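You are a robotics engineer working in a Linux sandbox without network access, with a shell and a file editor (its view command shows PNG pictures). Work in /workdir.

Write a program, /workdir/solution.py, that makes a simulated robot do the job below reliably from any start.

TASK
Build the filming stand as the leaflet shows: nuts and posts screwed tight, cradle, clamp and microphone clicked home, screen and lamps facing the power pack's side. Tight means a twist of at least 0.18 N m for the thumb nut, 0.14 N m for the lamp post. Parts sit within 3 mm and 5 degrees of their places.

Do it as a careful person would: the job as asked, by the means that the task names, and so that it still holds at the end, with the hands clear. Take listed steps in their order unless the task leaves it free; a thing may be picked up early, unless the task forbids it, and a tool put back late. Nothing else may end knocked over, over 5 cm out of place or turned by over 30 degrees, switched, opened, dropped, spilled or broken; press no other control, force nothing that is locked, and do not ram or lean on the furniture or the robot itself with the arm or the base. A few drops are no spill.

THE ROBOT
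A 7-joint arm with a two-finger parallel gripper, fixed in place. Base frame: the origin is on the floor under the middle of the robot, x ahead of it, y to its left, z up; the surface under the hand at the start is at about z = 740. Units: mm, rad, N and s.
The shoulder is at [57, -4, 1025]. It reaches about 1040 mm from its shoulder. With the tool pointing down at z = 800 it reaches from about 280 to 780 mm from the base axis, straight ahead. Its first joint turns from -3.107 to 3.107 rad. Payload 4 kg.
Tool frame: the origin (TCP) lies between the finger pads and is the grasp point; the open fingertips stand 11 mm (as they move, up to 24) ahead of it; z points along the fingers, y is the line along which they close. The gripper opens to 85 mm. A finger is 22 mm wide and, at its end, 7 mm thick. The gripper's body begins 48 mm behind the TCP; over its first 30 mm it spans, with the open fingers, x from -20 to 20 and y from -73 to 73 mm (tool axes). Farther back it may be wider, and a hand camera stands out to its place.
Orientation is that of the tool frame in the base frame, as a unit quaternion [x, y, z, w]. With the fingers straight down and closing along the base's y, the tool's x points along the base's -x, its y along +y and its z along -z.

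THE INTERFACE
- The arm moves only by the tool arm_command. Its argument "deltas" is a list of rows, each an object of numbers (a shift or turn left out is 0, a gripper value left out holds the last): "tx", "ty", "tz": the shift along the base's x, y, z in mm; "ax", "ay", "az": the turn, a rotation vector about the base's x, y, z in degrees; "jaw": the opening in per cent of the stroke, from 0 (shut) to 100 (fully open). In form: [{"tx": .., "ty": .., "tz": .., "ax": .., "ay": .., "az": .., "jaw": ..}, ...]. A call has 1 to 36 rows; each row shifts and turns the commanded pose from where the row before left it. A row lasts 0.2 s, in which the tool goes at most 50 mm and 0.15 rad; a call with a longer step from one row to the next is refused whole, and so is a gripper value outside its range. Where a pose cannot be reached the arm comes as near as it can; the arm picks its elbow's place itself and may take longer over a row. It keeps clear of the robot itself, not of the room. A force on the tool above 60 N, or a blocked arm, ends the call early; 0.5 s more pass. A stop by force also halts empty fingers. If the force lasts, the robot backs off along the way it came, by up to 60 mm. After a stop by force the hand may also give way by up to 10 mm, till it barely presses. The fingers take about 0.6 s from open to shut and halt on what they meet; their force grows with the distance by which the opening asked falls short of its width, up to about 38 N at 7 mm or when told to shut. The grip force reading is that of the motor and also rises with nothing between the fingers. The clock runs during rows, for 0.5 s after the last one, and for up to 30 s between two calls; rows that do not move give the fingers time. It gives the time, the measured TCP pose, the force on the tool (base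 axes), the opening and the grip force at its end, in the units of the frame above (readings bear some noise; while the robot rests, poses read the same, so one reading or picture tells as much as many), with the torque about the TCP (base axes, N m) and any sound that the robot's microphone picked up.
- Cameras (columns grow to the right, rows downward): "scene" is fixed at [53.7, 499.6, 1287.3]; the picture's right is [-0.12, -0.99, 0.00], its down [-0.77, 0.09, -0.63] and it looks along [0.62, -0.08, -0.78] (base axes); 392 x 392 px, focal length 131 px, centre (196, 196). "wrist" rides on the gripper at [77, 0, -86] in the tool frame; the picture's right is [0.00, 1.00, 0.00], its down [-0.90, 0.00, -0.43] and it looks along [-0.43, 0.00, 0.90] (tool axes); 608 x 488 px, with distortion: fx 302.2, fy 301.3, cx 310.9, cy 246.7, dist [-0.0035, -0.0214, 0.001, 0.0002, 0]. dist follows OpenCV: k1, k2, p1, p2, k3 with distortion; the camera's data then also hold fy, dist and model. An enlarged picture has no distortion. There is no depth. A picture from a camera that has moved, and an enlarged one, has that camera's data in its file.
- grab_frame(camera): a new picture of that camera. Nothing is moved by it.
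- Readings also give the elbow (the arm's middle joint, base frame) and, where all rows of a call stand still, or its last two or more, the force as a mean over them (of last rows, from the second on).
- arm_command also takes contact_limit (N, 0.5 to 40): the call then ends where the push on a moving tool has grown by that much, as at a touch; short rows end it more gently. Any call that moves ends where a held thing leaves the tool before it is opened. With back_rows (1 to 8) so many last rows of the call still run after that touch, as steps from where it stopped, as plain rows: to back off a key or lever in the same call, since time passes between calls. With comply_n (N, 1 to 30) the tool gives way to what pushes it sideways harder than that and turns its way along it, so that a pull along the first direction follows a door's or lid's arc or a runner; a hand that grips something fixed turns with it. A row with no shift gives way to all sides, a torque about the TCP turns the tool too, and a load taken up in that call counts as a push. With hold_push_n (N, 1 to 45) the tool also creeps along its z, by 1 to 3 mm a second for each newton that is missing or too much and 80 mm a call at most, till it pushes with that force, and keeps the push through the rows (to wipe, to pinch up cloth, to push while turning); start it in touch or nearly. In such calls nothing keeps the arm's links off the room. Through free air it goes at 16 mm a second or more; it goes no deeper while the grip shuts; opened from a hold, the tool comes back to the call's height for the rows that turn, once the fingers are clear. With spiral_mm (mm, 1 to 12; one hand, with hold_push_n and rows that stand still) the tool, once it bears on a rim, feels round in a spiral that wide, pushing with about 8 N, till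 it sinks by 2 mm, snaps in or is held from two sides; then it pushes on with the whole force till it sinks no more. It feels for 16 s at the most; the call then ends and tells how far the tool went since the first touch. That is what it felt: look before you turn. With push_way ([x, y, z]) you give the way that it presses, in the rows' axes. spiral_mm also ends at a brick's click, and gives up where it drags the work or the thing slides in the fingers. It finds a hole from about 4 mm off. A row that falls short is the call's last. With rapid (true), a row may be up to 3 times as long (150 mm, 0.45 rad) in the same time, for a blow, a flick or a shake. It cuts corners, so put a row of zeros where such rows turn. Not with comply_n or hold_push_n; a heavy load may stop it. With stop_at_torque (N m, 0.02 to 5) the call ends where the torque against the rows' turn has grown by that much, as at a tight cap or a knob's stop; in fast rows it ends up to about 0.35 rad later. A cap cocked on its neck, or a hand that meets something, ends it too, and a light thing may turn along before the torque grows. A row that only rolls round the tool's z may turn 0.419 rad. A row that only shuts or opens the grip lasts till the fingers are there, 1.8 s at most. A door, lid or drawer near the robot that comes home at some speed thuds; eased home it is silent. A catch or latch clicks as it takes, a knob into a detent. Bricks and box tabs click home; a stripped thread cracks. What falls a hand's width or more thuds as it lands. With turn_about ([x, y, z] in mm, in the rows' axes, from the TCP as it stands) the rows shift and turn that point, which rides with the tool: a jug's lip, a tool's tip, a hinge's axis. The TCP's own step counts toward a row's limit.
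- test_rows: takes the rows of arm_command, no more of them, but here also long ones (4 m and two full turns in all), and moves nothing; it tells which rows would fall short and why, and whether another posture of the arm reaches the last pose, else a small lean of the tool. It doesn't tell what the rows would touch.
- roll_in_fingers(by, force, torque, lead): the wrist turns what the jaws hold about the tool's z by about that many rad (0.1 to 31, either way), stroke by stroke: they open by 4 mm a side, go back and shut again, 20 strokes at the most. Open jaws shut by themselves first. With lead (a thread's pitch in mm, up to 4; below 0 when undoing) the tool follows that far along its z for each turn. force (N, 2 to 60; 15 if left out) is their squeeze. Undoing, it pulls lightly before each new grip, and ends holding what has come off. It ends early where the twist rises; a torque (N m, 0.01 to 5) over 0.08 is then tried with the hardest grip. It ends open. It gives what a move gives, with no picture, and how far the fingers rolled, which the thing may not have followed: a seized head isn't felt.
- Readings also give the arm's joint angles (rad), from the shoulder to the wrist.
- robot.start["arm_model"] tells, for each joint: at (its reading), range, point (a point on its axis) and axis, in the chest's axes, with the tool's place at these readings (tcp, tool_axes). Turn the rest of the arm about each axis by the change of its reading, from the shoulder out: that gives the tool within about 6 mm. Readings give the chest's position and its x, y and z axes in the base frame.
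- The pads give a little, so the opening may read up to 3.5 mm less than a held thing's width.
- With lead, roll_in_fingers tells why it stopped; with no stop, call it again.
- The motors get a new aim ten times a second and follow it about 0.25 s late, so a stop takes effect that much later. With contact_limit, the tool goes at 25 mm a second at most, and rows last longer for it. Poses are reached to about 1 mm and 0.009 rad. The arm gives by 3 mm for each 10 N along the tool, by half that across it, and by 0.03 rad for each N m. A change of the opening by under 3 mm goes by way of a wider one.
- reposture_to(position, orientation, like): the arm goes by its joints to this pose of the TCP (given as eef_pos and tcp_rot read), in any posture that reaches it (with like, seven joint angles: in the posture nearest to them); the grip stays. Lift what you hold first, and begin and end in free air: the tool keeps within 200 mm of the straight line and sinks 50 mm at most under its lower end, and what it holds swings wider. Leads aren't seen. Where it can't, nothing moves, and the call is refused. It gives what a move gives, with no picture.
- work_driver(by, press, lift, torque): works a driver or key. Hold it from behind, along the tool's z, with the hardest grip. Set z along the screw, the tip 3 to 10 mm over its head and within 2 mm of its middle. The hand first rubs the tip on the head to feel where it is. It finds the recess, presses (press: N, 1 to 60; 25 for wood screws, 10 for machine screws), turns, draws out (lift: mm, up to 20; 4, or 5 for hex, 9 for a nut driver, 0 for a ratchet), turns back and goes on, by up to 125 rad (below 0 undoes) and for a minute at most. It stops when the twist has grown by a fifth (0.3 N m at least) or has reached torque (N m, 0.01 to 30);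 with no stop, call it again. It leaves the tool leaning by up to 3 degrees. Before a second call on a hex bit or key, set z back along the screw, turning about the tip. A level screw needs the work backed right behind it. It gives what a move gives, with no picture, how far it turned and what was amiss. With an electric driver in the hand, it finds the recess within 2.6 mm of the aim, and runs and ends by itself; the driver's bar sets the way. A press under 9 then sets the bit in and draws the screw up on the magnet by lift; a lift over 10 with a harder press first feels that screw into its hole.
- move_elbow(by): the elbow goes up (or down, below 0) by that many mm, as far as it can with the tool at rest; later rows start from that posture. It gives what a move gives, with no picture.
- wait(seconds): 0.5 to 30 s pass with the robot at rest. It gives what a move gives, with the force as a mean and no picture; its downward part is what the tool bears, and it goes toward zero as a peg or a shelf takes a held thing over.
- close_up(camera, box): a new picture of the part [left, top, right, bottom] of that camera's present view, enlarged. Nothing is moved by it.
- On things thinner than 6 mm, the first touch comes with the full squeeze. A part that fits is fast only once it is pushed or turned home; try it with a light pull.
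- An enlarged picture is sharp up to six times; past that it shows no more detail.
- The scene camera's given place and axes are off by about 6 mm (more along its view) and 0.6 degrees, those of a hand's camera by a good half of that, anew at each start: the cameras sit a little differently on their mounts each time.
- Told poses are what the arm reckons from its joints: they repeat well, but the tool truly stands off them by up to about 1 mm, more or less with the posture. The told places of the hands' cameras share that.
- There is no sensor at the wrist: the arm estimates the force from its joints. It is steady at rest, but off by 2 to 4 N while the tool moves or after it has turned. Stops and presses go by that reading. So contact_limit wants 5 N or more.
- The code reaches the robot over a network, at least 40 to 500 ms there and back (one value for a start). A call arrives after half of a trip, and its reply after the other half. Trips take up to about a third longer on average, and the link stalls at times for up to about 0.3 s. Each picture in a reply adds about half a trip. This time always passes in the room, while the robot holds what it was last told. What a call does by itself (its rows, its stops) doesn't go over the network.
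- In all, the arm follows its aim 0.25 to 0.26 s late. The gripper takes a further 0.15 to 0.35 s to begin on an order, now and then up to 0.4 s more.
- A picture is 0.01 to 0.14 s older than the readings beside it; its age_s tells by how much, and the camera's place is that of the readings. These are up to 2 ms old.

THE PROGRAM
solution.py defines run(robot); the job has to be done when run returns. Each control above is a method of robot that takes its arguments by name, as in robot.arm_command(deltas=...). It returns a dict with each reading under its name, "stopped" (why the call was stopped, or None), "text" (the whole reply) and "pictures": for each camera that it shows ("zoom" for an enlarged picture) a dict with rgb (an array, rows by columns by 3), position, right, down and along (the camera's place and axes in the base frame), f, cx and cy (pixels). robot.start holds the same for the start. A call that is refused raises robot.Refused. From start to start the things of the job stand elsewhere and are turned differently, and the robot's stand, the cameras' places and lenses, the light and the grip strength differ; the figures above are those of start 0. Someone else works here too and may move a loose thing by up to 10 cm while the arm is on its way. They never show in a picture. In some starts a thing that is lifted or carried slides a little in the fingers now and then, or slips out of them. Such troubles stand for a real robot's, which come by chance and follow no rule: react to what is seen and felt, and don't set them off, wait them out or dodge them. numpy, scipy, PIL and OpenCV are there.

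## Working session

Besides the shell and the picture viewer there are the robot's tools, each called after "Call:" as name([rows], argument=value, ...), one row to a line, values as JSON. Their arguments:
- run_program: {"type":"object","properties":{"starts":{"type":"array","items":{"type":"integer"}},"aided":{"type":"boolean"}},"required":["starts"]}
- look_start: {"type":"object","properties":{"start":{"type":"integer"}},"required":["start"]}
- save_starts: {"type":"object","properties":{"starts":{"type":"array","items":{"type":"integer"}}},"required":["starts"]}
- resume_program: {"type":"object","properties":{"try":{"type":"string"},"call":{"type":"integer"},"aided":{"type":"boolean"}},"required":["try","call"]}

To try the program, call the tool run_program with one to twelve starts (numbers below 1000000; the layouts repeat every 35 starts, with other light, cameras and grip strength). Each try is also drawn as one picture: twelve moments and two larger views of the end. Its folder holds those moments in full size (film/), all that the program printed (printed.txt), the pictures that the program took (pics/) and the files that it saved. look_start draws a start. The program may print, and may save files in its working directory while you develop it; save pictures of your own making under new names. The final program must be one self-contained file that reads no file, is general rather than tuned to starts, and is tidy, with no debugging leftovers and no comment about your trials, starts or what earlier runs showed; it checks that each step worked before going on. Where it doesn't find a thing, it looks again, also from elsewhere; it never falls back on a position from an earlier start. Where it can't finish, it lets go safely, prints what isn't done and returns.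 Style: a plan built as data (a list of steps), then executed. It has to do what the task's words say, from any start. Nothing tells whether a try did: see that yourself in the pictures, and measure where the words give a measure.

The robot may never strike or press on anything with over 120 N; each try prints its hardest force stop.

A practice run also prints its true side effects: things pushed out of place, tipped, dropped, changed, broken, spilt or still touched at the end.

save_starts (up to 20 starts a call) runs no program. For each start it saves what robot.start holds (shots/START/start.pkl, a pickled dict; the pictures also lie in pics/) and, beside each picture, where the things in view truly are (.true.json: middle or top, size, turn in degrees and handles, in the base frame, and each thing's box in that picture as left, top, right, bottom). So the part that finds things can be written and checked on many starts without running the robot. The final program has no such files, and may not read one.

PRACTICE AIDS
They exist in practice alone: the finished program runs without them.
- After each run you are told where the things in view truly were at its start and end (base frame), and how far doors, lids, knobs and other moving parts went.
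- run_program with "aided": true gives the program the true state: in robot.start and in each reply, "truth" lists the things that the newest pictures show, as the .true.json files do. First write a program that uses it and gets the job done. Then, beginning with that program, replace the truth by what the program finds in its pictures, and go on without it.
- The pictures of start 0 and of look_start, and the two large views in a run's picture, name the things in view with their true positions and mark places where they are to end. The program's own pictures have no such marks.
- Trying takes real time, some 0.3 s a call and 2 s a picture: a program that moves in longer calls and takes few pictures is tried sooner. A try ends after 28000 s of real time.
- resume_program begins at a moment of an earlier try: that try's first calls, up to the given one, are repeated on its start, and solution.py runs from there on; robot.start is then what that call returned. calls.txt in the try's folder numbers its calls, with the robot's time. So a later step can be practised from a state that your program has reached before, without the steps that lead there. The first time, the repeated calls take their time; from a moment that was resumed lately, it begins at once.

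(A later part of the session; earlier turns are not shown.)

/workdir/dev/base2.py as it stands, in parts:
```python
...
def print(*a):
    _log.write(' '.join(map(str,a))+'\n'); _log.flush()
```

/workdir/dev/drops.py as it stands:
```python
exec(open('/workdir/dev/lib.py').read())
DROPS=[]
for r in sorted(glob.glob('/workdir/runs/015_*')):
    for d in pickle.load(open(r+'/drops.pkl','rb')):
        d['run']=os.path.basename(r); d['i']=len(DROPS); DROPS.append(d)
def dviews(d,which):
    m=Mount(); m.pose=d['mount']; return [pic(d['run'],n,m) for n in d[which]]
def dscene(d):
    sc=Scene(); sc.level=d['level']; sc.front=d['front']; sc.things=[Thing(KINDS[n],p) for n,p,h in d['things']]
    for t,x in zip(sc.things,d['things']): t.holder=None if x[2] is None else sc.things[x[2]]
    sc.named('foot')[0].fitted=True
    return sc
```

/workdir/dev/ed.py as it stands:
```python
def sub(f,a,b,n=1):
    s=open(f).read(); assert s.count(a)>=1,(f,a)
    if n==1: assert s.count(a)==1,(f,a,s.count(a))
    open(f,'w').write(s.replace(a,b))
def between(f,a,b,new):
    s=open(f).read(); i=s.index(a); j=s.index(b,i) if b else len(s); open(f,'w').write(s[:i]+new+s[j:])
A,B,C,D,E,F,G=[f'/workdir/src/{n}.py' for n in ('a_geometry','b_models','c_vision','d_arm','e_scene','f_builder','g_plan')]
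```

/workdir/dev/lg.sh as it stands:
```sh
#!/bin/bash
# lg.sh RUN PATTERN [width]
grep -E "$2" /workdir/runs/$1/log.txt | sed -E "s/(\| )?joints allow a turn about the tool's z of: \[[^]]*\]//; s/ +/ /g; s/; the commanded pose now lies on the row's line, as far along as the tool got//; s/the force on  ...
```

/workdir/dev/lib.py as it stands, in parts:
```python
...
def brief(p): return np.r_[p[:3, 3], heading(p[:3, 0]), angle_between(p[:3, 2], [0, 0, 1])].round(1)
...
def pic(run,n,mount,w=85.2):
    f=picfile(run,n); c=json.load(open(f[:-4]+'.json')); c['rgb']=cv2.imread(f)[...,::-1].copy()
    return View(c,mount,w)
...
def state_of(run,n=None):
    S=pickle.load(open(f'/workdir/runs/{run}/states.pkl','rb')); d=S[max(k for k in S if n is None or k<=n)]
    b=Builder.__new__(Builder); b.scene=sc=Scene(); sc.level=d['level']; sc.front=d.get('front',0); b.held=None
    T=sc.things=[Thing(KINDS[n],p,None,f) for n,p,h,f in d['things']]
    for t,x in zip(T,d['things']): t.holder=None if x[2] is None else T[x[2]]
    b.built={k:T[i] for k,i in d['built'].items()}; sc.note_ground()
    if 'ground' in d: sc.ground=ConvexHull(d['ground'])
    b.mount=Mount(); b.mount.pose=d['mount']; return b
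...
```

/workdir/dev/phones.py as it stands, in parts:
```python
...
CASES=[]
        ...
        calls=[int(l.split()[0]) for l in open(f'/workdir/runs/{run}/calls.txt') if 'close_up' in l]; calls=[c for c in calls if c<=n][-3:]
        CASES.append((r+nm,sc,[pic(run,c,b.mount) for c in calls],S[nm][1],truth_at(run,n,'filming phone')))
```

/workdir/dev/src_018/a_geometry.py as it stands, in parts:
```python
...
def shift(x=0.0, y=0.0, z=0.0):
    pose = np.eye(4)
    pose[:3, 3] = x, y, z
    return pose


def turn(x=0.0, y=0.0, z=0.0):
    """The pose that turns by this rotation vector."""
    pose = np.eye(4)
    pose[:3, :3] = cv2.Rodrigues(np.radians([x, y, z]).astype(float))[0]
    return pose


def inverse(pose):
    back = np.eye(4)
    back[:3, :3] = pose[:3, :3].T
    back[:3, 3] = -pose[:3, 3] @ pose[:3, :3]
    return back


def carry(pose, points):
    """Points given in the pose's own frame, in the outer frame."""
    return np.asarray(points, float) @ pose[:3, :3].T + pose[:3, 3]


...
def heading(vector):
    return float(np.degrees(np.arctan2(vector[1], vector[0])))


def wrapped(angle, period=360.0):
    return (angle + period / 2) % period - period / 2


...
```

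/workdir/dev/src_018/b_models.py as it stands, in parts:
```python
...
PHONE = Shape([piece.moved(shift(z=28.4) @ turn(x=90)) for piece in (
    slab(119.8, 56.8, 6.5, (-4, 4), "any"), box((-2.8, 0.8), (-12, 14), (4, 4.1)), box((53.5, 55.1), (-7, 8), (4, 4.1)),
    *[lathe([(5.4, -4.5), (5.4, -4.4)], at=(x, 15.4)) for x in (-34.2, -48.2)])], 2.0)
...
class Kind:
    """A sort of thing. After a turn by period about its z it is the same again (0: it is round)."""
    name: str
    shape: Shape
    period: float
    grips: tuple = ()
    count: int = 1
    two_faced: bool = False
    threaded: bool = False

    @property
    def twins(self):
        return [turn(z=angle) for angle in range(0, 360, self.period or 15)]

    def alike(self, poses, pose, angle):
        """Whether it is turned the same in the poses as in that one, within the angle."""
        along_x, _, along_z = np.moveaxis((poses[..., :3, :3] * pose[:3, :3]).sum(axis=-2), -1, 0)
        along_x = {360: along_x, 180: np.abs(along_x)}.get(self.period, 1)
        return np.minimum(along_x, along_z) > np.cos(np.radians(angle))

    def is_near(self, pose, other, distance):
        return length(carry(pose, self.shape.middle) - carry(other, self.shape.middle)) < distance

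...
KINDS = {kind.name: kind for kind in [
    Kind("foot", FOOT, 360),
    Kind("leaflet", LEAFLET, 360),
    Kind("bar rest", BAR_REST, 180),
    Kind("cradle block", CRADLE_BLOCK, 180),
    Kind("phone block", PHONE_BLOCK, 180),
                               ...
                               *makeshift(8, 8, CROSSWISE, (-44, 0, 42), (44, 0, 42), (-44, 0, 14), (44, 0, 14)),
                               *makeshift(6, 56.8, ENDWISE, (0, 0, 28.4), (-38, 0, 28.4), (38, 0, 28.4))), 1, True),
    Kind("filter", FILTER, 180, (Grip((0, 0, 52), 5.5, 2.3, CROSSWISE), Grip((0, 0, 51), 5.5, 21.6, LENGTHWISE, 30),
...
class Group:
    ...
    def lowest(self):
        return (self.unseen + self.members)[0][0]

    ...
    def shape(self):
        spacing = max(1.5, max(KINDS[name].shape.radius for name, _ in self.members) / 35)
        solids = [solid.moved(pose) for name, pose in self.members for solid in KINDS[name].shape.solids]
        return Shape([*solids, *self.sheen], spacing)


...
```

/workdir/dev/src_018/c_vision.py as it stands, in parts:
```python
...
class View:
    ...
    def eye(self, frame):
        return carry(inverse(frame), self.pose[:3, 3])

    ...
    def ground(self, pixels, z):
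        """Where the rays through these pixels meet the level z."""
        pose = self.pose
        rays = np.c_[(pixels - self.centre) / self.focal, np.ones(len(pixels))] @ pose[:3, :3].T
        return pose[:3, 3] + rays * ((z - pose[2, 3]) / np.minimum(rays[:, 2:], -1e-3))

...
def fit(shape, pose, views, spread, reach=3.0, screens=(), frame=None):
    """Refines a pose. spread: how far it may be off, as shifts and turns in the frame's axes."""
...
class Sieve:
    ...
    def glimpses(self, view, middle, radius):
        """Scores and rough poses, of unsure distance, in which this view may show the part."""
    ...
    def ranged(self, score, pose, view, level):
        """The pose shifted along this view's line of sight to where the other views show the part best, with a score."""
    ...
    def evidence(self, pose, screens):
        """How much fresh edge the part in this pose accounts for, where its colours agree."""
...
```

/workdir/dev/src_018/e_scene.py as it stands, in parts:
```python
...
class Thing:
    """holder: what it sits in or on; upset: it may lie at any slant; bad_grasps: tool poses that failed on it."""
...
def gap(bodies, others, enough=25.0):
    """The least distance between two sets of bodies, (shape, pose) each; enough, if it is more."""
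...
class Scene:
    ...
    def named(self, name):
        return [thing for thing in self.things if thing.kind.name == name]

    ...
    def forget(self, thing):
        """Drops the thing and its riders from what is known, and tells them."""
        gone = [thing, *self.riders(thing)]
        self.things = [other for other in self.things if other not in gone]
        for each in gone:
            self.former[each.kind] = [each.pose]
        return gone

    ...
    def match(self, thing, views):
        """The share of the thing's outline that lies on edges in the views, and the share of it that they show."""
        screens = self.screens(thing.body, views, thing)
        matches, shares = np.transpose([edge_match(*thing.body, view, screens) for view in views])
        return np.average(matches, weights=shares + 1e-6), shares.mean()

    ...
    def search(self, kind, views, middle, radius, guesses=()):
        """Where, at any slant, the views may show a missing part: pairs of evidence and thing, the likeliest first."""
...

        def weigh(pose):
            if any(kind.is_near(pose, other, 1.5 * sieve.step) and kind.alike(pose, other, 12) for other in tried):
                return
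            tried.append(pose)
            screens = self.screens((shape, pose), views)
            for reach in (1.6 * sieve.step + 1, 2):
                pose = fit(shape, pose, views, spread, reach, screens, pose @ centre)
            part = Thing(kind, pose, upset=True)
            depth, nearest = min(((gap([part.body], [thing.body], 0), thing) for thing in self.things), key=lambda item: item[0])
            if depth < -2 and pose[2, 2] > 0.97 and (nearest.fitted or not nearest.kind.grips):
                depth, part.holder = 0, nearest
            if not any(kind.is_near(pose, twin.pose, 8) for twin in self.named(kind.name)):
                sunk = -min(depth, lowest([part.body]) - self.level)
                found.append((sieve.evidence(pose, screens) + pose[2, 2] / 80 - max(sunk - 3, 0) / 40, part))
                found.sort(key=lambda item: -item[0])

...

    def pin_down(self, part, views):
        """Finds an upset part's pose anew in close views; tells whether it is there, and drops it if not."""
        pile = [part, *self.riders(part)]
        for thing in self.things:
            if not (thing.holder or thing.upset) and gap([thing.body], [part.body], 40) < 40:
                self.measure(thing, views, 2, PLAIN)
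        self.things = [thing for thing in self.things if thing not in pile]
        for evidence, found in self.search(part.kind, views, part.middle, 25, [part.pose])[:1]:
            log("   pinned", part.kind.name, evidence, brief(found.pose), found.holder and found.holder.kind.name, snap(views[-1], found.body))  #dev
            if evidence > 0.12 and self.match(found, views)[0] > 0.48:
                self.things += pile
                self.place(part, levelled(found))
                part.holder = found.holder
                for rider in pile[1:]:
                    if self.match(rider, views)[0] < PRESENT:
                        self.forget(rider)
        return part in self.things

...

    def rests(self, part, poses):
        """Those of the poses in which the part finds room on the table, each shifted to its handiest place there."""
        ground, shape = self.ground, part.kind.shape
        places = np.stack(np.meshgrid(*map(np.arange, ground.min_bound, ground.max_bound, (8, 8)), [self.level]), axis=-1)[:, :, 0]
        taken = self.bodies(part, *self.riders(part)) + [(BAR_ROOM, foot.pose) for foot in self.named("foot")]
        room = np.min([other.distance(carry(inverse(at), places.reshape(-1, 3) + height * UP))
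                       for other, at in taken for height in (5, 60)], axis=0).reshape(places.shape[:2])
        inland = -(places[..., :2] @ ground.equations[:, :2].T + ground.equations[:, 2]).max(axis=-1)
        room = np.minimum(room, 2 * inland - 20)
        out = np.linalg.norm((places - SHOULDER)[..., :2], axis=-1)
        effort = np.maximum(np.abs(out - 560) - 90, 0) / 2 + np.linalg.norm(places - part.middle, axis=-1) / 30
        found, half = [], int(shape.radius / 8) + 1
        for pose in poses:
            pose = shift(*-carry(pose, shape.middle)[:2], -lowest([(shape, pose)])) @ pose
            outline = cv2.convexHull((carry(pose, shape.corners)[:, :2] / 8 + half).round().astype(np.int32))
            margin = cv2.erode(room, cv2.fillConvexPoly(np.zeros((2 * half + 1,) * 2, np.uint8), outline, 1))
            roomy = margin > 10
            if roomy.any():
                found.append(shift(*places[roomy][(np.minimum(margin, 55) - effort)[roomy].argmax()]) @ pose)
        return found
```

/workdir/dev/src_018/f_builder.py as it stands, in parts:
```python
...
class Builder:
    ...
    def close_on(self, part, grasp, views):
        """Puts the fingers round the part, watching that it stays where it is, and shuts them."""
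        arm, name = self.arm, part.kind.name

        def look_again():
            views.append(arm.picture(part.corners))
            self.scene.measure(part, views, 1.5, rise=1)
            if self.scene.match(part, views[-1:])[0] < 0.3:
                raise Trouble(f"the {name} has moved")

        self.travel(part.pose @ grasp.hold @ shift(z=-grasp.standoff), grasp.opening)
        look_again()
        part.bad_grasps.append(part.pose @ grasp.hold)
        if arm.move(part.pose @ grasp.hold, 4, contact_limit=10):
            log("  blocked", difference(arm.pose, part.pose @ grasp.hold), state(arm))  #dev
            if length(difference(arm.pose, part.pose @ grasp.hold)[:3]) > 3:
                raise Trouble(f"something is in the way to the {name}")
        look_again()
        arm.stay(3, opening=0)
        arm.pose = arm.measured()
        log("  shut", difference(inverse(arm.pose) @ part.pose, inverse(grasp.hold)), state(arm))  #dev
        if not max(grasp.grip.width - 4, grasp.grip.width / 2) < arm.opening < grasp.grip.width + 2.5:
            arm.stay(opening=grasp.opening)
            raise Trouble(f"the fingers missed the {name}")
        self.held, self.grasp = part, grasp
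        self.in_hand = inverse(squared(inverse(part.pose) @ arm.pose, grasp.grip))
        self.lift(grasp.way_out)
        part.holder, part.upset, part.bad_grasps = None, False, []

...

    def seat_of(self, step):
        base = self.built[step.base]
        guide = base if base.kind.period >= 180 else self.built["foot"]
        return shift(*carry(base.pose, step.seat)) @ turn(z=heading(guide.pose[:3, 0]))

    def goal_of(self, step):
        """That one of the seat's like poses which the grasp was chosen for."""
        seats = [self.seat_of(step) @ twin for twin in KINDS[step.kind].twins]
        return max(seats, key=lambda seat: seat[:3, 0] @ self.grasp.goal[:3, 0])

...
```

View /workdir/pics/m.png

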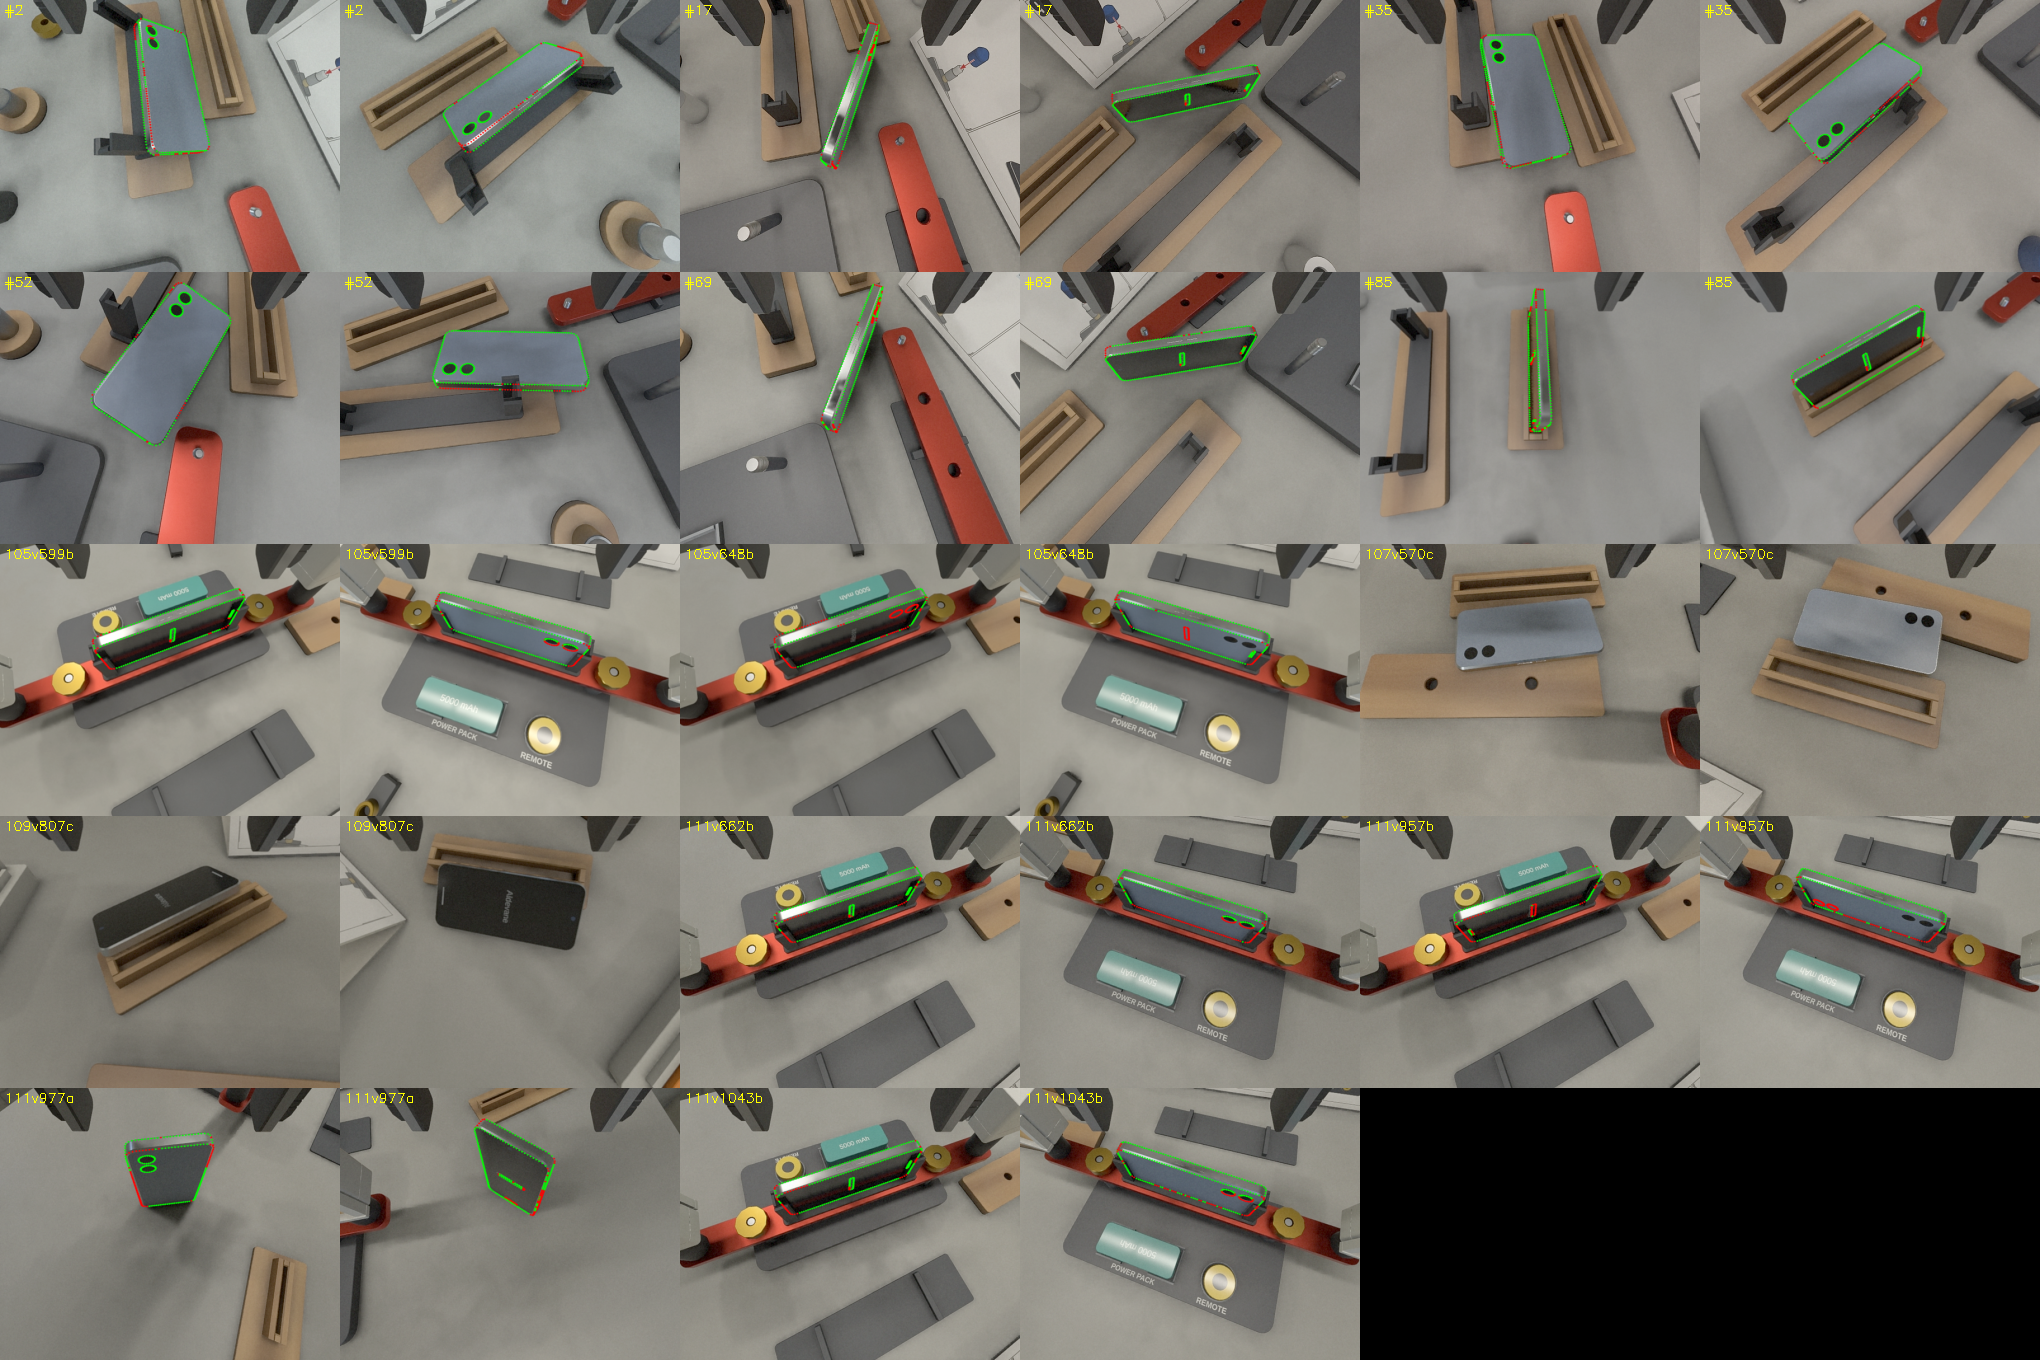

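```bash
cd /workdir && export OMP_NUM_THREADS=1 OPENBLAS_NUM_THREADS=1 && cat > /tmp/e.py <<'E'
exec(open('/workdir/dev/ed.py').read())
between(F,"    def seat_of(self, step):","    def goal_of",'''    def seat_of(self, step):
        base, front = self.built[step.base], heading(self.built["foot"].pose[:3, 0])
        askew = wrapped(heading(base.pose[:3, 0]) - front, 180) if base.kind.period >= 180 else 0
        return shift(*carry(base.pose, step.seat)) @ turn(z=front + askew)

''')
sub(F,'if self.scene.match(part, views[-1:])[0] < 0.3:','if self.scene.match(part, views[-1:])[0] < least:')
sub(F,'''        arm, name = self.arm, part.kind.name

        def look_again''','''        arm, name = self.arm, part.kind.name
        least = 0.14 if part.upset else 0.25

        def look_again''')
between(E,"        def weigh(pose):","    def pin_down",'''        def weigh(pose, *reaches):
            screens = self.screens((shape, pose), views)
            for reach in reaches:
                pose = fit(shape, pose, views, spread, reach, screens, pose @ centre)
            part = Thing(kind, pose, upset=True)
            depth, nearest = min(((gap([part.body], [thing.body], 0), thing) for thing in self.things), key=lambda item: item[0])
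            if depth < -2 and pose[2, 2] > 0.97 and (nearest.fitted or not nearest.kind.grips):
                depth, part.holder = 0, nearest
            if not any(kind.is_near(pose, twin.pose, 8) for twin in self.named(kind.name)):
                sunk = -min(depth, lowest([part.body]) - self.level)
                found.append((sieve.evidence(pose, screens) + pose[2, 2] / 80 - max(sunk - 3, 0) / 40, part))
                found.sort(key=lambda item: -item[0])

        def refine(pose):
            known = any(kind.is_near(pose, other, 1.5 * sieve.step) and kind.alike(pose, other, 12) for other in tried)
            if not known and self.inland(carry(pose, shape.middle)) > -kind.leash:
                tried.append(pose)
                weigh(pose, 1.6 * sieve.step + 1, 2)

        def turns_of_best(*angles):
            return [part.pose @ centre @ turn(*angle * axis) @ inverse(centre)
                    for _, part in found[:1] for angle in angles for axis in np.eye(3)]

        rough = [sieve.ranged(*glimpse, view, self.level)
                 for view in views for glimpse in sieve.glimpses(view, middle, radius)]
        for pose in [*guesses, *[pose for _, pose in sorted(rough, key=lambda item: -item[0])]]:
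            if len(tried) < 22 + radius / 10 and sum(kind.is_near(pose, other, radius / 10) for other in tried) < 9:
                refine(pose)
        for _ in range(2):
            for pose in turns_of_best(0, 180, 90, -90):
                refine(pose)
        for pose in turns_of_best(180):
            weigh(pose)
        return found

''')
sub(E,'''    def rests(self, part, poses):''','''    def inland(self, points):
        """How far within that stretch the points are."""
        return -(points[..., :2] @ self.ground.equations[:, :2].T + self.ground.equations[:, 2]).max(axis=-1)

    def rests(self, part, poses):''')
sub(E,'''        inland = -(places[..., :2] @ ground.equations[:, :2].T + ground.equations[:, 2]).max(axis=-1)
        room = np.minimum(room, 2 * inland - 20)
''','''        room = np.minimum(room, 2 * self.inland(places) - 20)
''')
sub(B,'''    """A sort of thing. After a turn by period about its z it is the same again (0: it is round)."""''','''    """A sort of thing. After a turn by period about its z it is the same again (0: it is round).

    leash: how far from the job's things it is looked for; phones that are not the job's lie farther out.
    """''')
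sub(B,'''    threaded: bool = False
''','''    threaded: bool = False
    leash: float = np.inf
''')
sub(B,'''(-38, 0, 28.4), (38, 0, 28.4))), 1, True),''','''(-38, 0, 28.4), (38, 0, 28.4))), 1, True, leash=55),''')
E
python3 /tmp/e.py; sed -i 's/sc.named(.foot.)\[0\].fitted=True$/sc.named("foot")[0].fitted=True; first=[x for x in DROPS if x["run"]==d["run"]][0]; s0=Scene(); s0.things=[Thing(KINDS[n],p) for n,p,h in first["things"]]; s0.note_ground(); sc.ground=s0.ground/' dev/drops.py
sed -i 's/S\[nm\]\[1\],truth/[S[k][1] for k in S if k[:-1]==nm[:-1] and S[k][4]==["phone"]][0],truth/' dev/phones.py
cat > /tmp/a.py <<'E'
exec(open('/workdir/dev/phones.py').read().replace("S[n]=s","S[n+'' if n not in S else n[:-1]+'z']=s"))
def one(i):
    name,sc,views,pose,t=CASES[i]; k=KINDS['phone']; F=sc.search(k,views,carry(pose,PHONE.middle),25,[pose]); p=F[0][1].pose
    r=[e for e,x in F if not k.alike(x.pose,p,20)][0]
    return f"{name} {brief(p)} {t['yaw']} {t['tilt']} {F[0][0]:.3f} {r:.3f} inland {sc.inland(carry(p,PHONE.middle)):.0f}"
from multiprocessing import Pool
with Pool(2) as P:
    for l in P.imap(one,range(len(CASES))): print(l)
b=state_of('018_start113',717); sc=b.scene; sc.forget(sc.named('phone')[0]); V=[pic('018_start113',n,b.mount) for n in (713,715,717)]
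print(sc.inland(np.array([234,793,773.])))
for e,t in sc.search(KINDS['phone'],V,np.array([400,590,sc.level+20]),230,sc.former[KINDS['phone']])[:6]: print(round(e,2),brief(t.pose))
E
python3 /tmp/a.py
```

```text
#2 [349.3 604.3 743.9 -46.4  53.1] -47.0 55 0.339 0.279 inland 83
#17 [368.1 523.5 738.5 -78.    0.3] -78.0 0 0.563 0.536 inland 134
#35 [327.  657.6 743.3 -37.8  73.4] -39.0 75 0.307 0.244 inland 79
#52 [ 587.2  469.1  744.  -107.4   73.4] -107.0 73 0.469 0.368 inland 106
#69 [ 582.5   90.4  738.7 -129.5    0.3] -129.0 0 0.576 0.554 inland 138
#85 [312.  649.9 744.9 -50.4   7.5] -51.0 7 0.353 0.286 inland 34
105v599b [429.9 347.  800.4 134.7   0.9] 135.0 0 0.263 0.244 inland 187
105v648b [429.6 347.5 800.3 134.9   0.6] 135.0 0 0.246 0.240 inland 186
107v570c [326.8 666.4 748.  -34.5  80.8] -35.0 83 0.478 0.424 inland 74
109v807c [347.3 699.2 765.8 -13.4 114.5] -13.0 113 0.476 0.400 inland -13
111v662b [500.8 -10.9 801.3  89.4   0.4] 90.0 0 0.315 0.294 inland 204
111v957b [500.9 -10.2 801.5  89.6   0.4] 90.0 0 0.342 0.340 inland 204
111v977a [ 524.  -262.5  800.3 -142.2   89.3] 135.0 90 0.303 0.287 inland 105
111v1043b [500.8 -10.7 801.1  89.2   0.4] 89.0 0 0.279 0.265 inland 204
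-116.00074707770091
0.36 [391.2 611.6 739.8 -46.    9.5]
0.36 [391.2 611.6 739.8 -46.    9.5]
0.35 [391.5 611.7 740.2 134.1   9.7]
0.35 [391.5 611.7 740.2 134.1   9.7]
0.34 [384.3 605.4 795.9 -46.  170.4]
0.33 [384.2 605.5 795.8 134.  170.5]
```

```bash
cd /workdir && for r in 105 107 109 111 113 115; do echo == $r; dev/lg.sh 018_start$r "." 230 | awk '/INDUCED (left|right) filter/{p=1} /STEP phone/{p=0} p' | grep -E "pinned|grasp cost [0-9]|shut|blocked|TROUBLE|STEP|lowered True" | head -24 | cut -c1-200; done
```

```text
== 105
[404 1123] TROUBLE the filter has slipped out
[422 1184] pinned filter 0.55 [636.3 308.7 740.4 59.4 89.3] None v422a
[430 1218] STEP left filter
[438 1238] pinned filter 0.56 [636.3 308.7 740.3 59.5 89.6] None v438a
[438 1238] grasp cost 149.31 ((0, 0, 51), 21.6, 41.6, array([ 14.48, 494.14, -260.06, -236.08, -33.94, -30.39]), array([-15. , 0. , 18.5]), True)
[438 1238] grasp cost 71.37 ((0, 0, 51), 21.6, 41.6, array([ 6.71, 500.72, -260.86, -96.62, 39.73, -4.61]), array([ 0. , 0. , 18.5]), True)
[438 1238] grasp cost 41.10 ((0, 0, 32), 49.6, 69.6, array([ 25.84, 670.98, -264.73, -236.34, -0.05, 0.08]), array([ 0. , 0. , 18.5]), False)
[444 1264] shut [-0.93 1.93 5.64 -0.23 -0.08 0.13] F[-0.6, -0.1, 4.3] T[-0.03, 0.09, -0.06] w0.0 g28.9 
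[445 1267] TROUBLE the fingers missed the filter
[459 1312] STEP left filter
[465 1327] grasp cost 0.92 ((0, 0, 52), 2.3, 22.3, array([ 10.96, 683.79, -209.01, -219.13, 0.12, -0.1 ]), array([ 0., 0., 33.]), True)
[470 1340] shut [ 0.13 -0.17 -0.37 -0.07 0.06 -0.05] F[0.4, 1.1, -0.4] T[-0.23, 0.12, 0.08] w2.4 g32.7  
[480 1363] lowered True [ 0.2 -0.22 0.46 -0.13 -0.07 0.01] F[0.9, -0.1, 1.5] T[-0.04, 0.12, -0.08] w2.4 g33.2 | stopped in row 17: force
[487 1379] STEP right filter
[495 1399] pinned filter 0.52 [648.1 323.8 740.4 57.6 89.4] None v495a
[495 1399] grasp cost 150.27 ((0, 0, 51), 21.6, 41.6, array([ 14.48, 494.14, -260.06, -236.08, -33.94, -30.39]), array([-15. , 0. , 18.5]), True)
[495 1399] grasp cost 71.37 ((0, 0, 51), 21.6, 41.6, array([ 6.71, 500.72, -260.86, -96.62, 39.73, -4.61]), array([ 0. , 0. , 18.5]), True)
[495 1399] grasp cost 43.48 ((0, 0, 29.1), 58.2, 78.2, array([ 26.71, 685.75, -265.94, -149.09, -0.5 , -0.3 ]), array([ 0. , 0. , 18.5]), False)
[500 1419] shut [-0.7 0.14 1.11 -0.01 -0.08 -0.49] F[-0.8, 0.7, 0.6] T[-0.13, -0.13, 0.01] w58.4 g38.6  
[504 1429] lowered True [ 0.2 -0.17 0.52 -0.34 0.24 -0.09] F[-0.5, 1.3, 1.0] T[-0.35, -0.17, 0.0] w58.4 g38.3 | stopped in row 14: force
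[514 1455] pinned filter 0.57 [557.8 122.6 740.5 0.2 89.6] None v514b
[514 1455] grasp cost 71.52 ((0, 0, 51), 21.6, 41.6, array([ 6.8 , 501.6 , -259.98, -96.61, 39.75, -4.51]), array([ 0. , 0. , 18.5]), True)
[519 1472] shut [ 0.22 -0.04 0.79 0.03 0.13 -0.01] F[0.8, 0.0, 1.7] T[0.09, -0.06, -0.01] w22.0 g38.8  
[527 1491] lowered True [ 0.42 -0.27 44.92 0.01 0.2 -0.05] F[-1.1, -1.5, -0.5] T[0.14, -0.26, 0.15] w22.0 g38.9 | stopped in row 5: force
== 107
[429 996] TROUBLE the filter has slipped out
[447 1045] pinned filter 0.36 [721.3 313.6 761. 132.3 89.8] None v447b
[456 1080] STEP left filter
[464 1096] pinned filter 0.35 [721.3 313.4 760.7 132.2 89.8] None v464b
[464 1096] grasp cost 72.63 ((0, 0, 51), 21.6, 41.6, array([ 22.32, 618.56, -260.13, -337.33, 15.42, -36.91]), array([ 0. , 0. , 18.5]), True)
[464 1096] grasp cost 71.84 ((0, 0, 51), 21.6, 41.6, array([ 19.3 , 631.88, -260.13, -289.31, 37.75, -13.23]), array([ 0. , 0. , 18.5]), True)
[464 1096] grasp cost 69.94 ((0, 0, 10), 49.6, 69.6, array([ 25.5 , 737.88, -243.68, -163.31, 2.93, -9.56]), array([ 0. , 0. , 18.5]), False)
[469 1117] shut [ 1.09 0.49 -0.21 -0.15 -0.29 -0.06] F[-0.4, -0.7, -0.2] T[0.03, -0.04, -0.03] w50.0 g28.6  
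[473 1128] lowered True [ 0.28 0.26 2.15 -0.03 0.09 0.08] F[-0.2, -0.2, 1.0] T[0.36, -0.04, 0.1] w50.0 g29.1 | stopped in row 14: force
[483 1153] pinned filter 0.54 [656.1 272.2 741.1 -0.3 89.9] None v483a
[483 1153] grasp cost 72.10 ((0, 0, 51), 21.6, 41.6, array([ 19.33, 631.35, -259.59, -289.58, 37.64, -13.55]), array([ 0. , 0. , 18.5]), True)
[488 1168] shut [ 0.24 1.09 0.46 -0.2 0.35 0.24] F[0.4, 0.1, -1.1] T[0.3, 0.17, -0.03] w22.1 g29.7  
[495 1182] lowered True [ 0.6 0.76 44.74 -0.09 -0.17 0.33] F[0.8, -0.6, 0.0] T[0.18, 0.05, 0.07] w22.1 g28.2 | stopped in row 5: force
[501 1190] lowered True [ 0.69 -0.11 1.56 0.09 -0.2 0.26] F[-1.5, -1.3, -0.3] T[0.15, -0.03, -0.05] w22.1 g28.6 | stopped in row 17: force
[508 1204] STEP right filter
[514 1219] grasp cost 30.37 ((0, 0, 52), 2.3, 22.3, array([ 31.9 , 740.12, -208.51, -259.54, -4.2 , -4.81]), array([ 0., 0., 33.]), True)
[519 1229] shut [-0.16 0.31 -0.2 0.25 0.25 -0.07] F[-0.7, -1.1, 0.2] T[0.09, -0.03, 0.14] w2.3 g22.6  
== 109
[453 1162] TROUBLE the filter has slipped out
[471 1222] pinned filter 0.45 [ 592.1 342.8 748.4 -109.4 83.3] None v471c
[480 1265] STEP left filter
[488 1281] pinned filter 0.49 [ 592.2 342.8 748.3 -109.4 83.4] None v488c
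[488 1281] grasp cost 72.55 ((0, 0, 51), 21.6, 41.6, array([ 17.3 , 615.91, -260.1 , -332.25, 18.62, -35.4 ]), array([ 0. , 0. , 18.5]), True)
[488 1281] grasp cost 71.76 ((0, 0, 51), 21.6, 41.6, array([ 14.4 , 632.03, -260.1 , -284.35, 38.75, -9.92]), array([ 0. , 0. , 18.5]), True)
[488 1281] grasp cost 82.09 ((0, 0, 29.1), 58.2, 78.2, array([ 34.96, 620.52, -254.6 , -145.63, -0.12, 11.98]), array([ 0. , 0. , 18.5]), False)
[493 1310] shut [-1.54 -1.84 6.85 0.59 -0.21 -0.17] F[2.5, 0.2, 4.3] T[-0.04, 0.04, 0.09] w0.0 g33.9  
[494 1312] TROUBLE the fingers missed the filter
[513 1368] STEP left filter
[519 1381] grasp cost 40.88 ((0, 0, 52), 2.3, 22.3, array([ 19.13, 815.23, -206.12, -223.65, -20.78, -21.64]), array([ 0., 0., 33.]), True)
[524 1393] shut [ 0.2 0.71 0.6 0.07 -0.07 0.25] F[1.0, 1.2, 0.0] T[-0.15, 0.12, -0.06] w2.4 g37.7  
[534 1416] lowered True [ 1.04 -0.27 0.51 -0.22 0.03 -0.08] F[1.0, -0.2, 2.4] T[-0.16, 0.12, 0.23] w2.4 g38.0 | stopped in row 17: force
[541 1430] STEP right filter
[549 1449] pinned filter 0.47 [ 617.6 334.4 741.2 -110.1 89.2] None v549c
[549 1449] grasp cost 106.83 ((0, 0, 51), 21.6, 41.6, array([ 21.18, 656.48, -259.09, -111.14, -23.32, 9.01]), array([ 0. , 0. , 18.5]), True)
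[549 1449] grasp cost 70.45 ((0, 0, 51), 21.6, 41.6, array([ 17.3 , 615.91, -260.1 , -152.25, 18.62, -35.4 ]), array([ 0. , 0. , 18.5]), True)
[549 1449] grasp cost 71.24 ((0, 0, 51), 21.6, 41.6, array([ 14.4 , 632.03, -260.1 , -104.35, 38.75, -9.92]), array([ 0. , 0. , 18.5]), True)
[549 1449] grasp cost 110.03 ((0, 0, 51), 21.6, 41.6, array([ 16.32, 658.95, -258.05, -242.16, 23.87, 8.37]), array([ 0. , 0. , 18.5]), True)
[549 1449] TROUBLE the filter can't be grasped where it is
[567 1530] STEP right filter
[575 1547] pinned filter 0.50 [ 617.7 334.6 741.6 -109.9 90. ] None v575c
[575 1547] grasp cost 106.69 ((0, 0, 51), 21.6, 41.6, array([ 21.18, 656.48, -259.09, -111.14, -23.32, 9.01]), array([ 0. , 0. , 18.5]), True)
[575 1547] grasp cost 70.45 ((0, 0, 51), 21.6, 41.6, array([ 17.3 , 615.91, -260.1 , -152.25, 18.62, -35.4 ]), array([ 0. , 0. , 18.5]), True)
== 111
[479 1301] TROUBLE the filter has slipped out
[500 1379] STEP left filter
[506 1391] grasp cost 0.80 ((0, 0, 52), 2.3, 22.3, array([ -31.97, 710.82, -207.98, -220.57, 0.06, -0.05]), array([ 0., 0., 33.]), True)
[511 1402] shut [-0.5 -0.05 0.51 0.07 0. 0.24] F[-3.2, -1.0, 0.5] T[0.13, -0.48, 0.16] w2.3 g36.2  
[521 1422] lowered True [-0.24 -0.47 -0.05 -0.19 0. 0.14] F[0.1, -0.5, 0.0] T[-0.08, 0.2, 0.03] w2.3 g36.0 | stopped in row 17: force
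[528 1436] STEP right filter
[547 1528] pinned filter 0.10 [603.5 456. 737.3 -0.4 9. ] None v547a
[577 1702] pinned filter 0.16 [ 636.5 -295.4 745.8 -72.4 7. ] filter block v577b
[585 1720] pinned filter 0.14 [ 636.6 -295.3 746.2 -72.4 6.6] filter block v585b
[585 1720] grasp cost 12.24 ((0, 0, 52), 2.3, 22.3, array([ -26.6 , 653.43, -208.17, -225.82, -4.59, 4.73]), array([ 0., 0., 33.]), True)
[590 1736] shut [-0.51 -0.77 0.46 -0.13 0.1 -0.12] F[1.2, 1.3, 0.1] T[-0.24, -0.01, 0.13] w2.3 g35.8  
[600 1753] lowered True [ 0.24 0.04 0.26 -0.01 0. -0.05] F[0.3, 0.5, 2.3] T[-0.11, 0.08, -0.1] w2.3 g35.7 | stopped in row 17: force
== 113
[458 1352] TROUBLE the filter has slipped out
[476 1415] pinned filter 0.48 [ 552.1 374. 750.8 -143.9 92.4] None v476c
[485 1458] STEP left filter
[493 1478] pinned filter 0.48 [ 552.2 374.2 751.1 -143.9 92.5] None v493c
[493 1478] grasp cost 71.00 ((0, 0, 51), 21.6, 41.6, array([ 76.5 , 534.28, -259.77, -121.38, -34.15, 20.83]), array([ 0. , 0. , 18.5]), True)
[493 1478] grasp cost 71.75 ((0, 0, 51), 21.6, 41.6, array([ 76.54, 492.92, -259.77, -76.41, -38.88, -9.4 ]), array([ 0. , 0. , 18.5]), True)
[493 1478] grasp cost 72.53 ((0, 0, 51), 21.6, 41.6, array([ 74. , 481.93, -259.77, -28.88, -19.32, -35.02]), array([ 0. , 0. , 18.5]), True)
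[493 1478] grasp cost 72.72 ((0, 0, 51), 21.6, 41.6, array([ 72.73, 474.74, -259.77, -342.61, 11.96, -38.17]), array([ 0. , 0. , 18.5]), True)
[493 1478] grasp cost 91.16 ((0, 0, 51), 21.6, 41.6, array([ 68.66, 497.49, -259.77, -293.54, 36.67, -15.97]), array([ 0. , 0. , 18.5]), True)
[493 1478] grasp cost 77.09 ((0, 0, 29.1), 58.2, 78.2, array([ 39.99, 622.52, -256.35, -183.4 , -1.91, 10.12]), array([ 0. , 0. , 18.5]), False)
[498 1509] shut [-0.49 -0.37 0.33 0.18 0.19 0.24] F[0.6, 1.0, -0.5] T[-0.18, 0.11, 0.17] w58.4 g35.7  
[502 1521] lowered True [ 0.93 -0.41 1.9 0.2 -0.16 -0.24] F[-0.1, -0.2, -0.8] T[0.12, 0.02, -0.08] w58.4 g35.5 | stopped in row 14: force
[512 1543] pinned filter 0.54 [238.2 479.5 741.5 -90. 89.4] None v512a
[512 1543] grasp cost 71.76 ((0, 0, 51), 21.6, 41.6, array([ 76.52, 493.04, -258.89, -76.49, -38.89, -9.35]), array([ 0. , 0. , 18.5]), True)
[517 1566] shut [ 0.22 0.43 0.4 -0.12 -0.12 -0.09] F[1.1, -1.7, -0.1] T[0.1, 0.14, 0.11] w22.1 g36.1  
[524 1586] lowered True [-0.02 0.19 39.32 0.23 -0.25 0.13] F[1.2, 1.2, 0.0] T[-0.01, -0.01, 0.02] w22.1 g36.1 | stopped in row 7: force
[530 1596] lowered True [ 0.66 0.37 2. 0.29 -0.18 -0.34] F[0.5, -0.6, 1.3] T[0.11, -0.11, 0.06] w22.1 g36.0 | stopped in row 17: force
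[537 1613] STEP right filter
[543 1631] grasp cost 1.41 ((0, 0, 52), 2.3, 22.3, array([ 15.17, 708.28, -207.9 , -246.59, -0.07, 0.16]), array([ 0., 0., 33.]), True)
[548 1644] shut [-0.02 0.84 0.3 -0.12 0.1 -0.28] F[0.3, 0.1, -0.9] T[0.04, 0.15, 0.17] w2.3 g30.6  
[552 1651] TROUBLE the filter has slipped out
[570 1712] pinned filter 0.40 [743.3 192.8 763. 128.7 111.1] None v570b
[582 1756] STEP right filter
[590 1779] pinned filter 0.40 [743.3 193. 763. 128.6 111.3] None v590b
== 115
[459 1298] TROUBLE the filter has slipped out
[479 1373] STEP left filter
[485 1388] grasp cost 1.24 ((0, 0, 52), 2.3, 22.3, array([ 19.88, 632.49, -208.79, -250.75, 0.01, -0.03]), array([ 0., 0., 33.]), True)
[490 1398] shut [-0.28 -0.06 1.56 0.08 0.1 0.31] F[0.1, -0.1, -0.3] T[-0.01, 0.17, 0.14] w2.3 g33.7  
[500 1415] lowered True [ 0.51 0.32 5.23 0.04 -0.11 -0.18] F[-0.8, -0.2, 0.6] T[-0.07, -0.12, -0.17] w2.3 g33.4 | stopped in row 15: force
[507 1430] STEP right filter
[527 1521] pinned filter 0.13 [ 79.7 804.2 750.8 -29.9 33.5] None v527a
[533 1550] pinned filter 0.04 [ 136.4 786.1 761.1 -141.7 46.3] None v533a
[551 1638] pinned filter 0.12 [600.8 280.2 746. 129.2 6.6] filter block v551b
[559 1663] pinned filter 0.13 [600.6 280.3 745.5 129.3 6.7] filter block v559b
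[559 1663] grasp cost 12.97 ((0, 0, 52), 2.3, 22.3, array([ 27.58, 617. , -208.85, -258.33, -1.36, 6.56]), array([ 0., 0., 33.]), True)
[564 1680] shut [ 0.67 -0.47 0.26 0.12 -0.05 -0.23] F[0.2, 0.6, -0.6] T[-0.03, 0.0, -0.08] w2.3 g34.0  
[574 1701] lowered True [-0.69 -0. 7.15 -0.08 -0.06 0.07] F[-0.7, 1.3, 0.4] T[-0.15, -0.07, 0.02] w2.3 g34.3 | stopped in row 14: force
```

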